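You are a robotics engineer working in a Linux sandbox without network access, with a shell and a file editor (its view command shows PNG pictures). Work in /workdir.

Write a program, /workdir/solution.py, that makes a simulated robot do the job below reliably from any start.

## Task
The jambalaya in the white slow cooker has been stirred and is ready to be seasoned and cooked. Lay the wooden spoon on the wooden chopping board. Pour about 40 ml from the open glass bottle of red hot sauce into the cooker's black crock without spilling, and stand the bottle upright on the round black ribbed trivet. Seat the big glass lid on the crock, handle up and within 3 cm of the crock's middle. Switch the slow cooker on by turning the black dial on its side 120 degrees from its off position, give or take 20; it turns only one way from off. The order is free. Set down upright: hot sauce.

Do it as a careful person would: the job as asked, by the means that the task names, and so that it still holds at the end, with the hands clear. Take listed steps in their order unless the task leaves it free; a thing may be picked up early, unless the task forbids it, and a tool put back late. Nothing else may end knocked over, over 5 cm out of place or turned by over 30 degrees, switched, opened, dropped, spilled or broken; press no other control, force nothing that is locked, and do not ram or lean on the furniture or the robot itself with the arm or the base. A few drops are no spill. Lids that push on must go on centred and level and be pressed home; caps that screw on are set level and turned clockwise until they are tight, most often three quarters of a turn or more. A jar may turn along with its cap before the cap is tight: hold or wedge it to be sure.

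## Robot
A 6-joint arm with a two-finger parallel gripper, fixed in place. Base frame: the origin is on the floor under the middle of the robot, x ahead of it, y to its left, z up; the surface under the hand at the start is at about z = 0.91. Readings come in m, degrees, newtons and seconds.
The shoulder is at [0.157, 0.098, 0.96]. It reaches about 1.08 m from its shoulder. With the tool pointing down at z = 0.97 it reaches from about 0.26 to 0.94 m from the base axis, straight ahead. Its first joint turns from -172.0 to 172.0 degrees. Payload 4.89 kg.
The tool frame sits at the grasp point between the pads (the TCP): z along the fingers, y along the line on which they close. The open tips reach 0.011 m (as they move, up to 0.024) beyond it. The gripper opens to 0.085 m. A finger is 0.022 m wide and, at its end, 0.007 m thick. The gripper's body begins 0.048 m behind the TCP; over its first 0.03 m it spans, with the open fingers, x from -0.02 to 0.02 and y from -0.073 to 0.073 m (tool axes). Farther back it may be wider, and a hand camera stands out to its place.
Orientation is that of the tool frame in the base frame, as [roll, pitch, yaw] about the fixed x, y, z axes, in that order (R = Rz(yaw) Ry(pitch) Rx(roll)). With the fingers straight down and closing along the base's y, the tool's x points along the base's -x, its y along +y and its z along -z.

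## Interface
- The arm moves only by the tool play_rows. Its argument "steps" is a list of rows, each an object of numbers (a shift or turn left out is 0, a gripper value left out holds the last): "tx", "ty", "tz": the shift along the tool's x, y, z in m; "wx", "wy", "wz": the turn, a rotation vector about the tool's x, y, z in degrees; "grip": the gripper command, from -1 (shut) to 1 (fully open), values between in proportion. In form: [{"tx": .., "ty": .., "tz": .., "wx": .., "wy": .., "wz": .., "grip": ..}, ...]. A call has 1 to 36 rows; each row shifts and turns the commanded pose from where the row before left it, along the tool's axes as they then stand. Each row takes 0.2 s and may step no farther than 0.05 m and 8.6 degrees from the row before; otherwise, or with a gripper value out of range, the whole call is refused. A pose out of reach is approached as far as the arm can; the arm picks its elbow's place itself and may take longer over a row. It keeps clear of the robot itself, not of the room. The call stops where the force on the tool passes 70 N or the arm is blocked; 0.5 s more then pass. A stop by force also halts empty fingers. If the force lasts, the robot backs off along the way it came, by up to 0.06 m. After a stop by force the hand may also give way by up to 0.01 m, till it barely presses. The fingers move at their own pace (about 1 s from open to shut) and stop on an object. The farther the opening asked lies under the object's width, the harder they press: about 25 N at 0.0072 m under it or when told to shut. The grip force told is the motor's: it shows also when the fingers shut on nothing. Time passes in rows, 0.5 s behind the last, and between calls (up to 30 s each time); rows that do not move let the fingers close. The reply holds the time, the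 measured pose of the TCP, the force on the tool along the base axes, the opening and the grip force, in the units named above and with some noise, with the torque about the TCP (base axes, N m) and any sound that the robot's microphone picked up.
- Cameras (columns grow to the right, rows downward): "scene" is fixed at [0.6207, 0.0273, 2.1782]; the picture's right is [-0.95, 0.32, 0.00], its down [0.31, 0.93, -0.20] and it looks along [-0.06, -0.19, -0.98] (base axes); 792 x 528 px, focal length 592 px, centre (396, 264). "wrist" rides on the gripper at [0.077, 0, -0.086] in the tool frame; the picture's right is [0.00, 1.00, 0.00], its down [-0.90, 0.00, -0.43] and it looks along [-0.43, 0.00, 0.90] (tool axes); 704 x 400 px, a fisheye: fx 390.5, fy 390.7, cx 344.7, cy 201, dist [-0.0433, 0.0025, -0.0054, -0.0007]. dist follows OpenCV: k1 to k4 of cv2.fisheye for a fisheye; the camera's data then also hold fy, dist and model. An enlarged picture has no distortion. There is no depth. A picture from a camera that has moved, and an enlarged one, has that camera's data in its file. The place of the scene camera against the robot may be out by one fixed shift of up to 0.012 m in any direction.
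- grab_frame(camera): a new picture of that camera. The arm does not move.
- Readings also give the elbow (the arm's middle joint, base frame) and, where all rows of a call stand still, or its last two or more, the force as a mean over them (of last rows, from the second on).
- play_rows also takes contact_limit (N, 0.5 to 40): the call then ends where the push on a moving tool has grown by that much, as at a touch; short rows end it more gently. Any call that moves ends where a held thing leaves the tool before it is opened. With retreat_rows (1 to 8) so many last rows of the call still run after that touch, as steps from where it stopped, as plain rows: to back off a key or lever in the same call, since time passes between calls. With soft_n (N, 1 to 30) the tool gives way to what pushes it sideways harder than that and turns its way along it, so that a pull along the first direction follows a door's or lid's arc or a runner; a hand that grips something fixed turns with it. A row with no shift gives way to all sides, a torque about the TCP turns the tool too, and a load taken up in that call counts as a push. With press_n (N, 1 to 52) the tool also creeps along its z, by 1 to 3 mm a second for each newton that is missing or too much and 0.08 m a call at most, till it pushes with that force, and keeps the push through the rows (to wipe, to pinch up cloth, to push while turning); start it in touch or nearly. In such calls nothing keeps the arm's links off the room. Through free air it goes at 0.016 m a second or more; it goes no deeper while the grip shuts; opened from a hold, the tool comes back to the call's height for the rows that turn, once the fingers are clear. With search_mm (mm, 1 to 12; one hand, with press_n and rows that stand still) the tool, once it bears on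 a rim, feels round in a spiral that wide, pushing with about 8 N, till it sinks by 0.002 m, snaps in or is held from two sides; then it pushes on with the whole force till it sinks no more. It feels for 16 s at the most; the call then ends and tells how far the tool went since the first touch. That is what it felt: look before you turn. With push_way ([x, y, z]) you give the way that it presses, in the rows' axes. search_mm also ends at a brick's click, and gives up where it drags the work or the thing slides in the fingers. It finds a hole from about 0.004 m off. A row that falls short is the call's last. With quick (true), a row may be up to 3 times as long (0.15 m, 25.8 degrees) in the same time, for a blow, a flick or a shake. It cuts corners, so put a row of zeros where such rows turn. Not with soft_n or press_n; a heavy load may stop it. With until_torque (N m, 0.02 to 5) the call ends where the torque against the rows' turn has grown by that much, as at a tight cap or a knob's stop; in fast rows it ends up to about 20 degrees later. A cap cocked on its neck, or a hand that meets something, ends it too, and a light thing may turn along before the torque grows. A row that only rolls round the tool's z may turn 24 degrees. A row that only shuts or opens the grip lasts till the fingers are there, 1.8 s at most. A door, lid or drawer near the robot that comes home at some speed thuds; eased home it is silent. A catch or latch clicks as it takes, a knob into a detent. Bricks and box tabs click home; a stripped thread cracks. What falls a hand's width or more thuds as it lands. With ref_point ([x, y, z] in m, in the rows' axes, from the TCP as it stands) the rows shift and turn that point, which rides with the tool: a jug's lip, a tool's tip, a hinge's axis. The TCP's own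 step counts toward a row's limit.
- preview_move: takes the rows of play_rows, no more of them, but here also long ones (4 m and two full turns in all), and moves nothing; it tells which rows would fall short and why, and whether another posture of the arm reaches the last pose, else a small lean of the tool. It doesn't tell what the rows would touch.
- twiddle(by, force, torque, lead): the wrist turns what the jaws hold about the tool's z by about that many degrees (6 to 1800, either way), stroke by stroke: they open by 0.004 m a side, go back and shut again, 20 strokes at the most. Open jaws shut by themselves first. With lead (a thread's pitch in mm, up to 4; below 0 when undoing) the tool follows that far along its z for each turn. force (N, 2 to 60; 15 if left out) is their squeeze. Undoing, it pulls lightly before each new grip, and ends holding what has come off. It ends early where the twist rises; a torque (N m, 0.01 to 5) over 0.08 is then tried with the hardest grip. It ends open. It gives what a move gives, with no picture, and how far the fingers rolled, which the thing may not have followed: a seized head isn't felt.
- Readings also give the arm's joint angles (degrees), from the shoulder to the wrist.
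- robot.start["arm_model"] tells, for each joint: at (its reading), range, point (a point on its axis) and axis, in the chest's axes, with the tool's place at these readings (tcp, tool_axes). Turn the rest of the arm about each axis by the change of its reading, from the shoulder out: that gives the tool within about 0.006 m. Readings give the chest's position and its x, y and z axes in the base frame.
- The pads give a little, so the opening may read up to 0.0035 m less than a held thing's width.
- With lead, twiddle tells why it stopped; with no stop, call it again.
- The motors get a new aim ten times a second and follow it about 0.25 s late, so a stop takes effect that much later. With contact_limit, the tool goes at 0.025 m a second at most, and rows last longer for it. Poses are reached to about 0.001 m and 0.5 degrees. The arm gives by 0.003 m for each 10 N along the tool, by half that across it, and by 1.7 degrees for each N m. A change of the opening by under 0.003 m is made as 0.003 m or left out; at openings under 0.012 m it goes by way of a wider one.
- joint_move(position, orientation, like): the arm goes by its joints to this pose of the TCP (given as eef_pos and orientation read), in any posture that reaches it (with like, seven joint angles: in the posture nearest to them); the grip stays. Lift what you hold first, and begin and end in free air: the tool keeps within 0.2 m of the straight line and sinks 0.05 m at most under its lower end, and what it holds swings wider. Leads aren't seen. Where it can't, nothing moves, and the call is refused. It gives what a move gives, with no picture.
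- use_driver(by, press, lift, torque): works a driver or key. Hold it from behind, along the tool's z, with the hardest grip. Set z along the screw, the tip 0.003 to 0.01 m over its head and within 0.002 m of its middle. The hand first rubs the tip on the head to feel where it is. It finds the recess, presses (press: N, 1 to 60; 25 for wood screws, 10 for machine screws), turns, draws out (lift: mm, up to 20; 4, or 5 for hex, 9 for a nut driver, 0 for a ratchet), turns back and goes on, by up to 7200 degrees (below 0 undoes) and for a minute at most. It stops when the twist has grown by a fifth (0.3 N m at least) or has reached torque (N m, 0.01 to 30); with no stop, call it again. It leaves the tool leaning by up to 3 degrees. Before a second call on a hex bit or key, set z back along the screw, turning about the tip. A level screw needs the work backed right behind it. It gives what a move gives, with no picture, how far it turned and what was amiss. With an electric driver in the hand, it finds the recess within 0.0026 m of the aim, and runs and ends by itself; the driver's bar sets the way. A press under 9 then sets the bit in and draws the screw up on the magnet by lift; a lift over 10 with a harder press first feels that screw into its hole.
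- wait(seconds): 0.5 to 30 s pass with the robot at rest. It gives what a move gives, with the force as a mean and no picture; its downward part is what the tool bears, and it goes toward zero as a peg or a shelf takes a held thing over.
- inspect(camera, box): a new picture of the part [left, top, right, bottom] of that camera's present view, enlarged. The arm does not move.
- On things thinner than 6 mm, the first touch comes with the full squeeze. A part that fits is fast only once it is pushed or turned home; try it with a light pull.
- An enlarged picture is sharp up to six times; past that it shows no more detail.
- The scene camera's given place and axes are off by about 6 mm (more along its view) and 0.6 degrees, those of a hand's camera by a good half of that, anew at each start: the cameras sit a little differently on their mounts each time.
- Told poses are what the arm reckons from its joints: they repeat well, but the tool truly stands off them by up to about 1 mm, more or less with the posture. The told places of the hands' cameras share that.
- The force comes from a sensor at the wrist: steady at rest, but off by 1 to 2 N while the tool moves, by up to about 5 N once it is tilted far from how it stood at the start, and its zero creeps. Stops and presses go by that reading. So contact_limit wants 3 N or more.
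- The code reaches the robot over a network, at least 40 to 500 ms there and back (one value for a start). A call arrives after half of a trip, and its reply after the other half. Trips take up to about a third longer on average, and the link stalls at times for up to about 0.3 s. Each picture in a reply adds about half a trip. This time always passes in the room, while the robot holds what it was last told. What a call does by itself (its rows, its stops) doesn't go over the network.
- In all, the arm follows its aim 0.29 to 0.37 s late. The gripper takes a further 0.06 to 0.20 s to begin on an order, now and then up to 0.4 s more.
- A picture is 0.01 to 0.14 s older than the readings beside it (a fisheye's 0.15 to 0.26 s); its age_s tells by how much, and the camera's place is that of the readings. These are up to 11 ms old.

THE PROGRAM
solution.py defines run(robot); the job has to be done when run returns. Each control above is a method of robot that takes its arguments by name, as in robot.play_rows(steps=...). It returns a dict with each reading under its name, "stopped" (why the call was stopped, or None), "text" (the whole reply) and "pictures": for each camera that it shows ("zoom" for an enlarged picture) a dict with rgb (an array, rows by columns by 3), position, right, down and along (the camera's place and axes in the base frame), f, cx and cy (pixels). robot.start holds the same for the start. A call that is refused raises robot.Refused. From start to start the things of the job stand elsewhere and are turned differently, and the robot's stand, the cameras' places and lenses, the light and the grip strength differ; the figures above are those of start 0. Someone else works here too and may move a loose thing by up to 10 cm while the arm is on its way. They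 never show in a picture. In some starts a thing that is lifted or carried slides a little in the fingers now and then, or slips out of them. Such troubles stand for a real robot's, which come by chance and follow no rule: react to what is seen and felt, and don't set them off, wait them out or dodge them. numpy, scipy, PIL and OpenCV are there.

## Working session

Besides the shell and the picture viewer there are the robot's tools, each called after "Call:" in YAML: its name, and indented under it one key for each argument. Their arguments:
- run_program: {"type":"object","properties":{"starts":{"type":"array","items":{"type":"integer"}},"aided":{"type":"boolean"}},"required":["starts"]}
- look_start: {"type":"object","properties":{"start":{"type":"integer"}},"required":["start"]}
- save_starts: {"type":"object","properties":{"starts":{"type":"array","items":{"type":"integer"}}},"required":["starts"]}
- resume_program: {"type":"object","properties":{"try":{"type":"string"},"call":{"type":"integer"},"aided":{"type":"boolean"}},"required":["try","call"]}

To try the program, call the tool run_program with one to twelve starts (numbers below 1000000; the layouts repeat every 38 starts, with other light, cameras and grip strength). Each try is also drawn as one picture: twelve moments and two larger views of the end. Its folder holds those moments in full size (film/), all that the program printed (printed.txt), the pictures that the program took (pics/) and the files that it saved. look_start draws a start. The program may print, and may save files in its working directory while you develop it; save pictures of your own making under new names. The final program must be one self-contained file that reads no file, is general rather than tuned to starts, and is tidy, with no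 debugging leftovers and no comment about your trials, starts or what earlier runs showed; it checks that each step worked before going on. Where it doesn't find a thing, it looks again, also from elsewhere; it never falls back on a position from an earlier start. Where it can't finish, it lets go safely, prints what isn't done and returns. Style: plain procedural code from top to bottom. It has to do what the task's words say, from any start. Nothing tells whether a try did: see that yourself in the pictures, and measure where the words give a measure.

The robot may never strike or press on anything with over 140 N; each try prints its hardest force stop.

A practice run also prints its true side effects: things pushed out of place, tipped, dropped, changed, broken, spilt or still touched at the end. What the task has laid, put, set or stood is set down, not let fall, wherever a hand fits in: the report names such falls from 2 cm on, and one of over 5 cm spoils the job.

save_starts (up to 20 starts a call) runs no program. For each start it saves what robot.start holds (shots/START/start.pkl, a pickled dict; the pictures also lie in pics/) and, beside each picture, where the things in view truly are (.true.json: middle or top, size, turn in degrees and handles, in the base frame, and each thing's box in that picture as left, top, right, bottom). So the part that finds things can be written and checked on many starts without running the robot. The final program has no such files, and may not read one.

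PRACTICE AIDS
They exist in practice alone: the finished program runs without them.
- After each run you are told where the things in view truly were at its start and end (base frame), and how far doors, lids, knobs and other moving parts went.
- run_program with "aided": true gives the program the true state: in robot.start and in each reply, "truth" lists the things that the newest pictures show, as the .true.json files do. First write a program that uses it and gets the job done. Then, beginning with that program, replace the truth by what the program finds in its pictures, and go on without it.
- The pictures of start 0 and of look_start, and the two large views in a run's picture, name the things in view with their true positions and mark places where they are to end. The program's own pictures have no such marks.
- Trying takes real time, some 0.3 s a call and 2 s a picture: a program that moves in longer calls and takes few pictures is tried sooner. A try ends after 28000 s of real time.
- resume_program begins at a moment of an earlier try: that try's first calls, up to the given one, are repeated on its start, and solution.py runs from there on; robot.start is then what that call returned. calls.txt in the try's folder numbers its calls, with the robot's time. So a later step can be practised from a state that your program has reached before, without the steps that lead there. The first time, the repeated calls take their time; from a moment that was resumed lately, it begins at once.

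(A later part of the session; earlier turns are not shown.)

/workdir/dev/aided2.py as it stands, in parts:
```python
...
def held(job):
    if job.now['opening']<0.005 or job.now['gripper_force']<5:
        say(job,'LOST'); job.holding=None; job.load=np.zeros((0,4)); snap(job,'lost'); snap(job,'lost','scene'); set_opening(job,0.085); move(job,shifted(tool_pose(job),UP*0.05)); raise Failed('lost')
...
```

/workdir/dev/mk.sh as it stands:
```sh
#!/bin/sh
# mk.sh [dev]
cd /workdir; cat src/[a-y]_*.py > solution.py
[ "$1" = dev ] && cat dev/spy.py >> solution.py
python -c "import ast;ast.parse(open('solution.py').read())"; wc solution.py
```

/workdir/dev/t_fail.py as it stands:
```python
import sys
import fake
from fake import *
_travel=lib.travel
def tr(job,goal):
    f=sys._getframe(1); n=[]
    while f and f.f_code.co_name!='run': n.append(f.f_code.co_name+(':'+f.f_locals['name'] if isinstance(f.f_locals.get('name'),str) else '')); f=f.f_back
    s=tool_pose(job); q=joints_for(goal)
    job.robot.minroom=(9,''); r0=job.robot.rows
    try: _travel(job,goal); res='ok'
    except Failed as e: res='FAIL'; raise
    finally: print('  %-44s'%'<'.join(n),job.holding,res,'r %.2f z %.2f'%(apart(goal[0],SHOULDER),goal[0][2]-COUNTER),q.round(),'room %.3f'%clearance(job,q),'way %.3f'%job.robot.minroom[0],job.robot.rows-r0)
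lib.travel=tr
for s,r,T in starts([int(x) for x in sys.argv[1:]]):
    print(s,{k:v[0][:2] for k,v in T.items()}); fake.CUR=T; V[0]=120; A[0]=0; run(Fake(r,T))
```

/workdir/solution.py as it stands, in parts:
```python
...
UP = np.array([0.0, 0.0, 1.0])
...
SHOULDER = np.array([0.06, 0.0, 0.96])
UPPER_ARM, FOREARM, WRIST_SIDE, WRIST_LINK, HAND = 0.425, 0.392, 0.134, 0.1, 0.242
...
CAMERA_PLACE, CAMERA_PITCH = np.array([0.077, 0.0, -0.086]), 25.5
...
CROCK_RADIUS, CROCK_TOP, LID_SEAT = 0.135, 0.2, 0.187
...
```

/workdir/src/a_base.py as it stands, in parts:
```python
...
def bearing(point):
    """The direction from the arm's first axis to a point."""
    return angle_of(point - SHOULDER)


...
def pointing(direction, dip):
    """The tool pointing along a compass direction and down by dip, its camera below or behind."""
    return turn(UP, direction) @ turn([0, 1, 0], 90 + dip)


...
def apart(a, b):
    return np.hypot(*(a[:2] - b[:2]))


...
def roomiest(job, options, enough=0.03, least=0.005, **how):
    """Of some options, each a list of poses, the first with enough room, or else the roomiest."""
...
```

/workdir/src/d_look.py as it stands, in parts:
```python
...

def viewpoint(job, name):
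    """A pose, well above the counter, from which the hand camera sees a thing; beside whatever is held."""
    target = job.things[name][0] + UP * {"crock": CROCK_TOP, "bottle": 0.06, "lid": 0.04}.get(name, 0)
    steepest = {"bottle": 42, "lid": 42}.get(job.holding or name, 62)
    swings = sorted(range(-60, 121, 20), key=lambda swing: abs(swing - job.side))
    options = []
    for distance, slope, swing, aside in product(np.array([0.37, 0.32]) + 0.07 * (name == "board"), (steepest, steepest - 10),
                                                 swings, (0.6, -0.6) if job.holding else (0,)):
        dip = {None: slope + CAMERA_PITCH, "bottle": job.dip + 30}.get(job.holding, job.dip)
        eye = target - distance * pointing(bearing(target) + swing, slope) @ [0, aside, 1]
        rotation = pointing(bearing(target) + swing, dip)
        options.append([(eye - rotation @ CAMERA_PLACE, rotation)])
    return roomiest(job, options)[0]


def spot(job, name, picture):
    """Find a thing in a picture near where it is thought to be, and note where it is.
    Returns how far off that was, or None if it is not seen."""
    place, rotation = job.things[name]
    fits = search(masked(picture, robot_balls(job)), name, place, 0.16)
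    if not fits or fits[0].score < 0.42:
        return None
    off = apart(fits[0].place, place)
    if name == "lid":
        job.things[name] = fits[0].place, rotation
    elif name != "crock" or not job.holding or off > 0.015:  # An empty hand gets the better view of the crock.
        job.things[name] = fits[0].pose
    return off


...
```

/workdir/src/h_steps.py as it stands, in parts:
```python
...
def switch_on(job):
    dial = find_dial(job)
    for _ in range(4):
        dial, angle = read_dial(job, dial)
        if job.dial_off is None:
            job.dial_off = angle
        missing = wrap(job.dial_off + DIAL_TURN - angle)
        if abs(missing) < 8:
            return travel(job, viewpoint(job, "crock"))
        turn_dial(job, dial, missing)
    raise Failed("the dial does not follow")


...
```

View /workdir/start0/pics/000_scene.png

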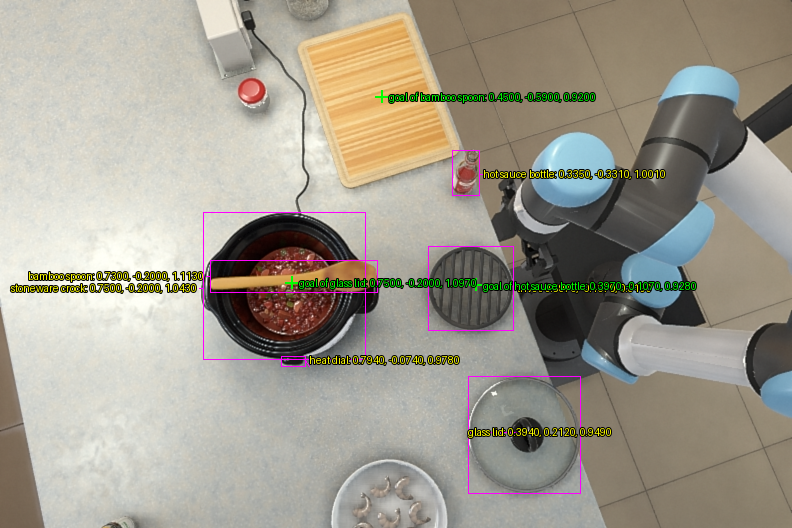

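```bash
cd /workdir/dev && time python fake.py 0 0 2>&1 | cut -c1-200; python t_fail.py 0 22 | cut -c1-200
```

```text
0  Done, with 40 ml poured.
      rows 768 room 0.007 ('travel<find<season<run', array([-106.,  -31.,  115.,   77.,   55., -102.])) 1.7s
1  there is no clear way for the arm
Done, with 40 ml poured.
      rows 806 room 0.008 ('move<take<season<run', array([ -84.,    7.,  121.,  114.,   31., -107.])) 1.8s
2  there is no clear way for the arm
Done, with 40 ml poured.
      rows 780 room 0.008 ('move<take<season<run', array([ -81.,    5.,  123.,  111.,   32., -110.])) 1.7s
3  there is no clear way for the arm
Done, with 40 ml poured.
      rows 908 room 0.008 ('move<take<season<run', array([ -92.,   13.,  105.,   65.,   55., -156.])) 2.2s
4  Done, with 40 ml poured.
      rows 735 room 0.008 ('move<take<season<run', array([ -78.,   11.,  117.,  118.,   31., -102.])) 1.0s
5  Done, with 40 ml poured.
      rows 742 room 0.008 ('move<take<season<run', array([ -89.,   10.,  113.,   95.,   35., -123.])) 1.0s
6  Done, with 40 ml poured.
      rows 737 room 0.008 ('move<take<season<run', array([-75.,  21., 106., 125.,  30., -93.])) 1.0s
7  Done, with 40 ml poured.
      rows 718 room 0.008 ('move<take<season<run', array([-81.,  21., 106., 125.,  30., -93.])) 1.1s
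8  there is no clear way for the arm
Done, with 40 ml poured.
      rows 840 room 0.008 ('move<take<season<run', array([ -89.,    8.,  112.,   79.,   42., -140.])) 2.2s
9  Done, with 40 ml poured.
      rows 740 room 0.008 ('move<take<season<run', array([ -88.,    6.,  122.,  112.,   31., -109.])) 1.0s
10  Done, with 40 ml poured.
      rows 768 room 0.008 ('move<take<season<run', array([ -93.,   17.,  100.,   72.,   45., -145.])) 1.1s
11  there is no clear way for the arm
Done, with 40 ml poured.
      rows 806 room 0.008 ('move<take<season<run', array([ -82.,    8.,  121.,  114.,   31., -106.])) 1.8s
12  there is no clear way for the arm
Done, with 40 ml poured.
      rows 803 room 0.008 ('move<take<season<run', array([ -88.,   10.,  113.,   95.,   35., -123.])) 1.6s
13  Done, with 40 ml poured.
      rows 756 room 0.008 ('move<take<season<run', array([ -89.,   12.,  108.,   81.,   40., -137.])) 1.0s
14  Done, with 40 ml poured.
      rows 755 room 0.008 ('move<take<season<run', array([ -90.,    7.,  117.,   92.,   36., -127.])) 1.0s
15  Done, with 40 ml poured.
      rows 737 room 0.008 ('move<turn_dial<fturn<switch_on', array([  5.,  52.,  58., 102., 157., 142.])) 1.1s
16  Done, with 40 ml poured.
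      rows 733 room 0.007 ('turn_dial<fturn<switch_on<run', array([  7.,  44.,  71., 103., 157., 147.])) 1.5s
17  Done, with 40 ml poured.
      rows 807 room 0.006 ('travel<find<season<run', array([-104.,  -29.,  107.,   70.,   55., -103.])) 1.7s
18  there is no clear way for the arm
Done, with 40 ml poured.
      rows 836 room 0.008 ('move<take<season<run', array([ -91.,    6.,  114.,   78.,   43., -141.])) 1.8s
19  Done, with 40 ml poured.
      rows 745 room 0.005 ('travel<find<season<run', array([-106.,  -31.,  115.,   77.,   55., -102.])) 1.5s
20  Done, with 40 ml poured.
      rows 746 room 0.008 ('move<take<season<run', array([ -79.,   11.,  118.,  117.,   31., -103.])) 1.5s
21  Done, with 40 ml poured.
      rows 747 room 0.008 ('move<take<season<run', array([ -83.,    9.,  120.,  115.,   31., -105.])) 1.1s
22  there is no clear way for the arm
Done, with 40 ml poured.
      rows 790 room 0.007 ('move<turn_dial<fturn<switch_on', array([ 52.,  48.,  65.,  99., 157., 148.])) 1.6s
23  there is no clear way for the arm
Done, with 40 ml poured.
      rows 861 room 0.008 ('travel<find<lies_on<season', array([-99., -40., 110.,  70.,  69., -90.])) 2.1s
24  Done, with 40 ml poured.
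      rows 741 room 0.008 ('move<take<season<run', array([ -85.,    7.,  121.,  113.,   31., -107.])) 1.5s
25  Done, with 40 ml poured.
      rows 764 room 0.008 ('move<take<season<run', array([ -89.,    3.,  120.,   90.,   37., -130.])) 1.6s
26  there is no clear way for the arm
Done, with 40 ml poured.
      rows 815 room 0.008 ('move<take<season<run', array([ -79.,    5.,  123.,  111.,   32., -110.])) 1.9s
27  Done, with 40 ml poured.
      rows 744 room 0.008 ('move<take<season<run', array([ -87.,   10.,  119.,  116.,   31., -104.])) 1.1s
28  there is no clear way for the arm
Done, with 40 ml poured.
      rows 846 room 0.008 ('move<take<season<run', array([ -93.,   15.,  103.,   72.,   46., -147.])) 2.0s
29  Done, with 40 ml poured.
      rows 775 room 0.008 ('move<take<season<run', array([ -94.,    6.,  114.,   70.,   51., -152.])) 1.6s
30  Done, with 40 ml poured.
      rows 748 room 0.008 ('move<take<season<run', array([ -92.,   15.,  105.,   82.,   39., -135.])) 1.0s
31  Done, with 40 ml poured.
      rows 744 room 0.008 ('move<take<season<run', array([-75.,  20., 107., 124.,  30., -94.])) 1.0s
32  Done, with 40 ml poured.
      rows 744 room 0.008 ('move<take<season<run', array([ -84.,    7.,  121.,  114.,   31., -107.])) 1.0s
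33  Done, with 40 ml poured.
      rows 749 room 0.008 ('move<take<season<run', array([ -90.,   11.,  113.,   96.,   34., -123.])) 1.0s
34  there is no clear way for the arm
Done, with 40 ml poured.
      rows 808 room 0.008 ('move<take<season<run', array([ -80.,    7.,  121.,  114.,   31., -107.])) 1.8s
35  Done, with 40 ml poured.
      rows 740 room 0.002 ('travel<find<lies_on<season', array([-106.,  -18.,  107.,   43.,   46., -146.])) 1.0s
36  Done, with 40 ml poured.
      rows 761 room 0.008 ('move<turn_dial<fturn<switch_on', array([  5.,  52.,  58., 102., 157., 142.])) 1.1s
37  there is no clear way for the arm
Done, with 40 ml poured.
      rows 860 room 0.008 ('move<take<season<run', array([ -87.,    3.,  120.,   90.,   37., -130.])) 1.7s
0 {'crock': array([ 0.75, -0.2 ]), 'spoon': array([ 0.73, -0.2 ]), 'board': array([ 0.45, -0.59]), 'bottle': array([ 0.335, -0.331]), 'trivet': array([ 0.397, -0.107]), 'lid': array([0.394, 0.212])}
  find:crock<lay_spoon                         None ok r 0.58 z 0.42 [-31.   9.  56.  77.  87. -14.] room 0.091 way 9.000 10
  find:spoon<take:spoon<lay_spoon              None ok r 0.58 z 0.42 [-31.   9.  56.  77.  87. -14.] room 0.091 way 0.091 1
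  take:spoon<lay_spoon                         None ok r 0.62 z 0.36 [-29.  20.  47.  67.  90. -14.] room 0.117 way 0.106 3
  take:spoon<lay_spoon                         None ok r 0.62 z 0.36 [-29.  20.  47.  67.  90. -14.] room 0.117 way 0.117 1
  find:board<lay_spoon                         spoon ok r 0.64 z 0.30 [-93.  19.  57.  76.  90. -37.] room 0.036 way 0.036 41
  put:spoon<lay_spoon                          spoon ok r 0.69 z 0.09 [-67.  28.  76. 104.  90.  26.] room 0.027 way 0.027 33
  find:spoon<lies_on:spoon<lay_spoon           None ok r 0.61 z 0.25 [-69.  13.  73.  88.  89. -13.] room 0.076 way 0.076 6
  find:bottle<take:bottle<season               None ok r 0.26 z 0.26 [-104.  -56.  120.   78.   72.  -51.] room 0.086 way 0.053 14
  take:bottle<season                           None ok r 0.45 z 0.12 [-102.   14.   97.   57.   58. -158.] room 0.031 way 0.030 28
  take:bottle<season                           None ok r 0.45 z 0.12 [-102.   14.   97.   57.   58. -158.] room 0.031 way 0.031 1
  find:crock<pour<season                       bottle ok r 0.60 z 0.41 [-59.  -0.  74.  97.  70. -39.] room 0.051 way 0.047 30
  pour<season                                  bottle ok r 0.70 z 0.39 [-45.  16.  67.  85.  30. -87.] room 0.060 way 0.051 20
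  find:trivet<season                           bottle ok r 0.29 z 0.21 [-126.  -44.  122.   68.   62. -111.] room 0.066 way 0.007 43
  put:bottle<season                            bottle ok r 0.35 z 0.16 [ -80.  -25.  128.   60.   43. -141.] room 0.045 way 0.028 21
  find:bottle<lies_on:bottle<season            None ok r 0.20 z 0.28 [-52. -63. 119.  78.  85. -13.] room 0.097 way 0.034 22
  find:lid<take:lid<cover                      None ok r 0.24 z 0.24 [ 13. -56. 126.  93.  90.   1.] room 0.068 way 0.068 10
  take:lid<cover                               None ok r 0.37 z 0.18 [ -8. -25. 119.  92.  70. -95.] room 0.078 way 0.068 16
  take:lid<cover                               None ok r 0.37 z 0.18 [ -8. -25. 119.  92.  70. -95.] room 0.078 way 0.078 1
  find:crock<cover                             lid ok r 0.59 z 0.39 [-57.   3.  69.  88.  77. -39.] room 0.059 way 0.059 47
  put:lid<cover                                lid ok r 0.72 z 0.31 [-28.  19.  63. 101.  86. -11.] room 0.044 way 0.044 18
  find:crock<lies_on:lid<cover                 None ok r 0.58 z 0.42 [-31.   9.  56.  77.  87. -14.] room 0.091 way 0.073 5
  find:crock<find_dial<switch_on               None ok r 0.58 z 0.42 [-31.   9.  56.  77.  87. -14.] room 0.091 way 0.091 1
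  find_dial<switch_on                          None ok r 0.61 z 0.21 [ -0.  12.  85. 105. 113.  69.] room 0.100 way 0.091 13
  read_dial<switch_on                          None ok r 0.76 z 0.12 [  4.  58.  27.  52. 143. 130.] room 0.029 way 0.029 16
  read_dial<switch_on                          None ok r 0.76 z 0.12 [  4.  58.  27.  52. 143. 130.] room 0.029 way 0.015 6
  switch_on                                    None ok r 0.58 z 0.42 [-31.   9.  56.  77.  87. -14.] room 0.091 way 0.029 25
Done, with 40 ml poured.
22 {'crock': array([0.672, 0.389]), 'spoon': array([0.657, 0.375]), 'board': array([ 0.735, -0.099]), 'bottle': array([0.547, 0.067]), 'trivet': array([0.32 , 0.239]), 'lid': array([0.112, 0.474])}
  find:crock<lay_spoon                         None ok r 0.59 z 0.42 [ 18.  10.  55.  76.  87. -14.] room 0.122 way 9.000 15
  find:spoon<take:spoon<lay_spoon              None ok r 0.59 z 0.42 [ 18.  10.  55.  76.  87. -14.] room 0.122 way 0.122 1
  take:spoon<lay_spoon                         None ok r 0.63 z 0.36 [ 20.  21.  46.  67.  90. -10.] room 0.112 way 0.112 3
  take:spoon<lay_spoon                         None ok r 0.63 z 0.36 [ 20.  21.  46.  67.  90. -10.] room 0.112 way 0.112 1
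  find:board<lay_spoon                         spoon ok r 0.61 z 0.30 [-47.  16.  62.  77.  90. -38.] room 0.104 way 0.047 42
  put:spoon<lay_spoon                          spoon ok r 0.67 z 0.09 [-19.  25.  81. 106.  90.  29.] room 0.027 way 0.027 35
  find:spoon<lies_on:spoon<lay_spoon           None ok r 0.59 z 0.25 [-22.  10.  77.  89.  89. -13.] room 0.101 way 0.101 6
  find:bottle<take:bottle<season               None ok r 0.32 z 0.26 [-28. -43. 120.  95.  77. -34.] room 0.108 way 0.075 12
  take:bottle<season                           None ok r 0.44 z 0.12 [ -51.   -3.  118.   75.   41. -138.] room 0.077 way 0.077 19
  take:bottle<season                           None ok r 0.44 z 0.12 [ -51.   -3.  118.   75.   41. -138.] room 0.077 way 0.077 1
  find:crock<pour<season                       bottle ok r 0.60 z 0.41 [-10.   1.  74.  97.  70. -39.] room 0.081 way 0.071 14
  pour<season                                  bottle ok r 0.71 z 0.39 [  4.  17.  66.  86.  30. -87.] room 0.060 way 0.060 20
  find:trivet<season                           bottle ok r 0.29 z 0.21 [ -66.  -44.  122.   68.   62. -111.] room 0.091 way 0.060 38
  put:bottle<season                            bottle ok r 0.35 z 0.16 [ -19.  -25.  128.   60.   43. -141.] room 0.045 way 0.045 34
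  find:bottle<lies_on:bottle<season            None ok r 0.20 z 0.28 [  8. -63. 119.  77.  85. -13.] room 0.069 way 0.034 22
  find:lid<take:lid<cover                      None FAIL r 0.36 z 0.24 [ 91. -27. 116. 105. 106.  45.] room 0.075 way 9.000 0
there is no clear way for the arm
  find:lid<take:lid<cover                      None ok r 0.42 z 0.24 [  31.  -13.  102.   79.   69. -114.] room 0.063 way 0.029 20
  take:lid<cover                               None ok r 0.47 z 0.18 [ 82.  -4. 105. 104. 110.  81.] room 0.068 way 0.055 28
  take:lid<cover                               None ok r 0.47 z 0.18 [ 82.  -4. 105. 104. 110.  81.] room 0.068 way 0.068 1
  find:crock<cover                             lid ok r 0.45 z 0.39 [ 13. -14.  83.  80.  73. -58.] room 0.058 way 0.045 48
  put:lid<cover                                lid ok r 0.73 z 0.31 [ 20.  20.  61. 101.  86. -11.] room 0.044 way 0.044 17
  find:crock<lies_on:lid<cover                 None ok r 0.63 z 0.42 [  8.  20.  39.  65.  79. -64.] room 0.092 way 0.063 7
  find:crock<find_dial<switch_on               None ok r 0.59 z 0.42 [ 18.  10.  55.  76.  87. -14.] room 0.122 way 0.100 6
  find_dial<switch_on                          None ok r 0.62 z 0.21 [ 48.  13.  84. 105. 113.  69.] room 0.100 way 0.100 13
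  read_dial<switch_on                          None ok r 0.77 z 0.12 [ 52.  59.  26.  54. 144. 139.] room 0.025 way 0.025 17
  read_dial<switch_on                          None ok r 0.77 z 0.12 [ 52.  59.  26.  54. 144. 139.] room 0.025 way 0.011 5
  switch_on                                    None ok r 0.59 z 0.42 [ 18.  10.  55.  76.  87. -14.] room 0.122 way 0.025 26
Done, with 40 ml poured.
real	0m54.788s
user	0m54.763s
sys	0m0.087s
```

```bash
cd /workdir && python - <<'E'
import re
p='src/d_look.py'; s=open(p).read()
old=s[s.index('def viewpoint'):s.index('def spot(')]
new='''def viewpoint(job, name):
    """A pose, well above the counter, from which the hand camera sees a thing; beside whatever is held."""
    target = job.things[name][0] + UP * {"crock": CROCK_TOP, "bottle": 0.06, "lid": 0.04}.get(name, 0)
    steepest = {"bottle": 42, "lid": 42}.get(job.holding or name, 62)
    side = job.side + 30 * ("bottle" in (name, job.holding))
    options = []
    for nearer, flatter, swing, aside in product((0, 0.05), (0, 10), range(-60, 121, 10), (0.6, -0.6) if job.holding else (0,)):
        direction, slope = bearing(target) + swing, steepest - flatter
        distance = (0.44 if name == "board" else 0.37) - nearer
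        eye = target - distance * pointing(direction, slope) @ [0, aside, 1]
        rotation = pointing(direction, {None: slope + CAMERA_PITCH, "bottle": job.dip + 30}.get(job.holding, job.dip))
        place = eye - rotation @ CAMERA_PLACE
        cramped = max(0.4 - apart(place - HAND / 2 * rotation[:, 2], SHOULDER), 0)
        options.append((abs(swing - side) + 1200 * nearer + 6 * flatter + 1000 * cramped, (place, rotation)))
    return roomiest(job, [[pose] for _, pose in sorted(options, key=lambda option: option[0])])[0]


'''
s=s.replace(old,new); open(p,'w').write(s)
E
cd dev; time python fake.py 0 0 2>&1 | cut -c1-200 | grep -v "move<take\|turn_dial" | grep -v "^[0-9]*  Done"; python t_fail.py 0 22 | cut -c1-200
```

```text
      rows 711 room 0.002 ('move<let_go<put<season', array([-106.,  -15.,  123.,   62.,   46., -146.])) 1.3s
0 {'crock': array([ 0.75, -0.2 ]), 'spoon': array([ 0.73, -0.2 ]), 'board': array([ 0.45, -0.59]), 'bottle': array([ 0.335, -0.331]), 'trivet': array([ 0.397, -0.107]), 'lid': array([0.394, 0.212])}
  find:crock<lay_spoon                         None ok r 0.58 z 0.42 [-31.   9.  56.  77.  87. -14.] room 0.091 way 9.000 10
  find:spoon<take:spoon<lay_spoon              None ok r 0.58 z 0.42 [-31.   9.  56.  77.  87. -14.] room 0.091 way 0.091 1
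  take:spoon<lay_spoon                         None ok r 0.62 z 0.36 [-29.  20.  47.  67.  90. -14.] room 0.117 way 0.106 3
  take:spoon<lay_spoon                         None ok r 0.62 z 0.36 [-29.  20.  47.  67.  90. -14.] room 0.117 way 0.117 1
  find:board<lay_spoon                         spoon ok r 0.64 z 0.30 [-93.  19.  57.  76.  90. -37.] room 0.036 way 0.036 41
  put:spoon<lay_spoon                          spoon ok r 0.69 z 0.09 [-67.  28.  76. 104.  90.  26.] room 0.027 way 0.027 33
  find:spoon<lies_on:spoon<lay_spoon           None ok r 0.61 z 0.25 [-69.  13.  73.  88.  89. -13.] room 0.076 way 0.076 6
  find:bottle<take:bottle<season               None ok r 0.51 z 0.26 [ -89.   10.   73.   64.   79. -151.] room 0.038 way 0.038 18
  take:bottle<season                           None ok r 0.45 z 0.12 [-102.   14.   97.   57.   58. -158.] room 0.031 way 0.031 7
  take:bottle<season                           None ok r 0.45 z 0.12 [-102.   14.   97.   57.   58. -158.] room 0.031 way 0.031 1
  find:crock<pour<season                       bottle ok r 0.74 z 0.41 [-58.  30.  31.  72.  62. -69.] room 0.064 way 0.046 26
  pour<season                                  bottle ok r 0.70 z 0.39 [-45.  16.  67.  85.  30. -87.] room 0.060 way 0.060 17
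  find:trivet<season                           bottle ok r 0.42 z 0.21 [ -94.  -16.  109.   84.   61. -109.] room 0.058 way 0.044 35
  put:bottle<season                            bottle ok r 0.35 z 0.16 [ -80.  -25.  128.   60.   43. -141.] room 0.045 way 0.045 19
  find:bottle<lies_on:bottle<season            None ok r 0.39 z 0.28 [ -72.   -8.   89.   62.   77. -147.] room 0.046 way 0.046 8
  find:lid<take:lid<cover                      None ok r 0.40 z 0.24 [ -22.  -10.   97.   71.   74. -137.] room 0.082 way 0.046 13
  take:lid<cover                               None ok r 0.37 z 0.18 [ -8. -25. 119.  92.  70. -95.] room 0.078 way 0.078 5
  take:lid<cover                               None ok r 0.37 z 0.18 [ -8. -25. 119.  92.  70. -95.] room 0.078 way 0.078 1
  find:crock<cover                             lid ok r 0.59 z 0.39 [-57.   3.  69.  88.  77. -39.] room 0.059 way 0.059 47
  put:lid<cover                                lid ok r 0.72 z 0.31 [-28.  19.  63. 101.  86. -11.] room 0.044 way 0.044 18
  find:crock<lies_on:lid<cover                 None ok r 0.58 z 0.42 [-31.   9.  56.  77.  87. -14.] room 0.091 way 0.073 5
  find:crock<find_dial<switch_on               None ok r 0.58 z 0.42 [-31.   9.  56.  77.  87. -14.] room 0.091 way 0.091 1
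  find_dial<switch_on                          None ok r 0.61 z 0.21 [ -0.  12.  85. 105. 113.  69.] room 0.100 way 0.091 13
  read_dial<switch_on                          None ok r 0.76 z 0.12 [  4.  58.  27.  52. 143. 130.] room 0.029 way 0.029 16
  read_dial<switch_on                          None ok r 0.76 z 0.12 [  4.  58.  27.  52. 143. 130.] room 0.029 way 0.015 6
  switch_on                                    None ok r 0.58 z 0.42 [-31.   9.  56.  77.  87. -14.] room 0.091 way 0.029 25
Done, with 40 ml poured.
22 {'crock': array([0.672, 0.389]), 'spoon': array([0.657, 0.375]), 'board': array([ 0.735, -0.099]), 'bottle': array([0.547, 0.067]), 'trivet': array([0.32 , 0.239]), 'lid': array([0.112, 0.474])}
  find:crock<lay_spoon                         None ok r 0.59 z 0.42 [ 18.  10.  55.  76.  87. -14.] room 0.122 way 9.000 15
  find:spoon<take:spoon<lay_spoon              None ok r 0.59 z 0.42 [ 18.  10.  55.  76.  87. -14.] room 0.122 way 0.122 1
  take:spoon<lay_spoon                         None ok r 0.63 z 0.36 [ 20.  21.  46.  67.  90. -10.] room 0.112 way 0.112 3
  take:spoon<lay_spoon                         None ok r 0.63 z 0.36 [ 20.  21.  46.  67.  90. -10.] room 0.112 way 0.112 1
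  find:board<lay_spoon                         spoon ok r 0.61 z 0.30 [-47.  16.  62.  77.  90. -38.] room 0.104 way 0.047 42
  put:spoon<lay_spoon                          spoon ok r 0.67 z 0.09 [-19.  25.  81. 106.  90.  29.] room 0.027 way 0.027 35
  find:spoon<lies_on:spoon<lay_spoon           None ok r 0.59 z 0.25 [-22.  10.  77.  89.  89. -13.] room 0.101 way 0.101 6
  find:bottle<take:bottle<season               None ok r 0.43 z 0.26 [ -43.  -12.   97.   77.   69. -112.] room 0.078 way 0.074 14
  take:bottle<season                           None ok r 0.44 z 0.12 [ -51.   -3.  118.   75.   41. -138.] room 0.077 way 0.077 6
  take:bottle<season                           None ok r 0.44 z 0.12 [ -51.   -3.  118.   75.   41. -138.] room 0.077 way 0.077 1
  find:crock<pour<season                       bottle ok r 0.75 z 0.41 [ -9.  32.  29.  71.  62. -68.] room 0.057 way 0.057 22
  pour<season                                  bottle ok r 0.71 z 0.39 [  4.  17.  66.  86.  30. -87.] room 0.060 way 0.057 17
  find:trivet<season                           bottle ok r 0.42 z 0.21 [ -34.  -16.  109.   84.   61. -109.] room 0.098 way 0.060 29
  put:bottle<season                            bottle ok r 0.35 z 0.16 [ -19.  -25.  128.   60.   43. -141.] room 0.045 way 0.045 28
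  find:bottle<lies_on:bottle<season            None ok r 0.39 z 0.28 [ -12.   -8.   90.   62.   77. -147.] room 0.076 way 0.057 8
  find:lid<take:lid<cover                      None ok r 0.42 z 0.24 [ 98. -14. 105.  98. 112.  73.] room 0.068 way 0.048 29
  take:lid<cover                               None ok r 0.47 z 0.18 [ 82.  -4. 105. 104. 110.  81.] room 0.068 way 0.061 5
  take:lid<cover                               None ok r 0.47 z 0.18 [ 82.  -4. 105. 104. 110.  81.] room 0.068 way 0.068 1
  find:crock<cover                             lid ok r 0.59 z 0.39 [ -8.   4.  68.  88.  77. -39.] room 0.090 way 0.059 53
  put:lid<cover                                lid ok r 0.73 z 0.31 [ 20.  20.  61. 101.  86. -11.] room 0.044 way 0.044 18
  find:crock<lies_on:lid<cover                 None ok r 0.59 z 0.42 [ 18.  10.  55.  76.  87. -14.] room 0.122 way 0.073 5
  find:crock<find_dial<switch_on               None ok r 0.59 z 0.42 [ 18.  10.  55.  76.  87. -14.] room 0.122 way 0.122 1
  find_dial<switch_on                          None ok r 0.62 z 0.21 [ 48.  13.  84. 105. 113.  69.] room 0.100 way 0.100 13
  read_dial<switch_on                          None ok r 0.77 z 0.12 [ 52.  59.  26.  54. 144. 139.] room 0.025 way 0.025 17
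  read_dial<switch_on                          None ok r 0.77 z 0.12 [ 52.  59.  26.  54. 144. 139.] room 0.025 way 0.011 5
  switch_on                                    None ok r 0.59 z 0.42 [ 18.  10.  55.  76.  87. -14.] room 0.122 way 0.025 26
Done, with 40 ml poured.
real	0m49.126s
user	0m48.909s
sys	0m0.129s
```

```bash
cd /workdir && sed -i 's/if abs(missing) < 8:/if abs(missing) < 12:/' src/h_steps.py && dev/mk.sh dev
```

```text
 1133  6931 55506 solution.py
```

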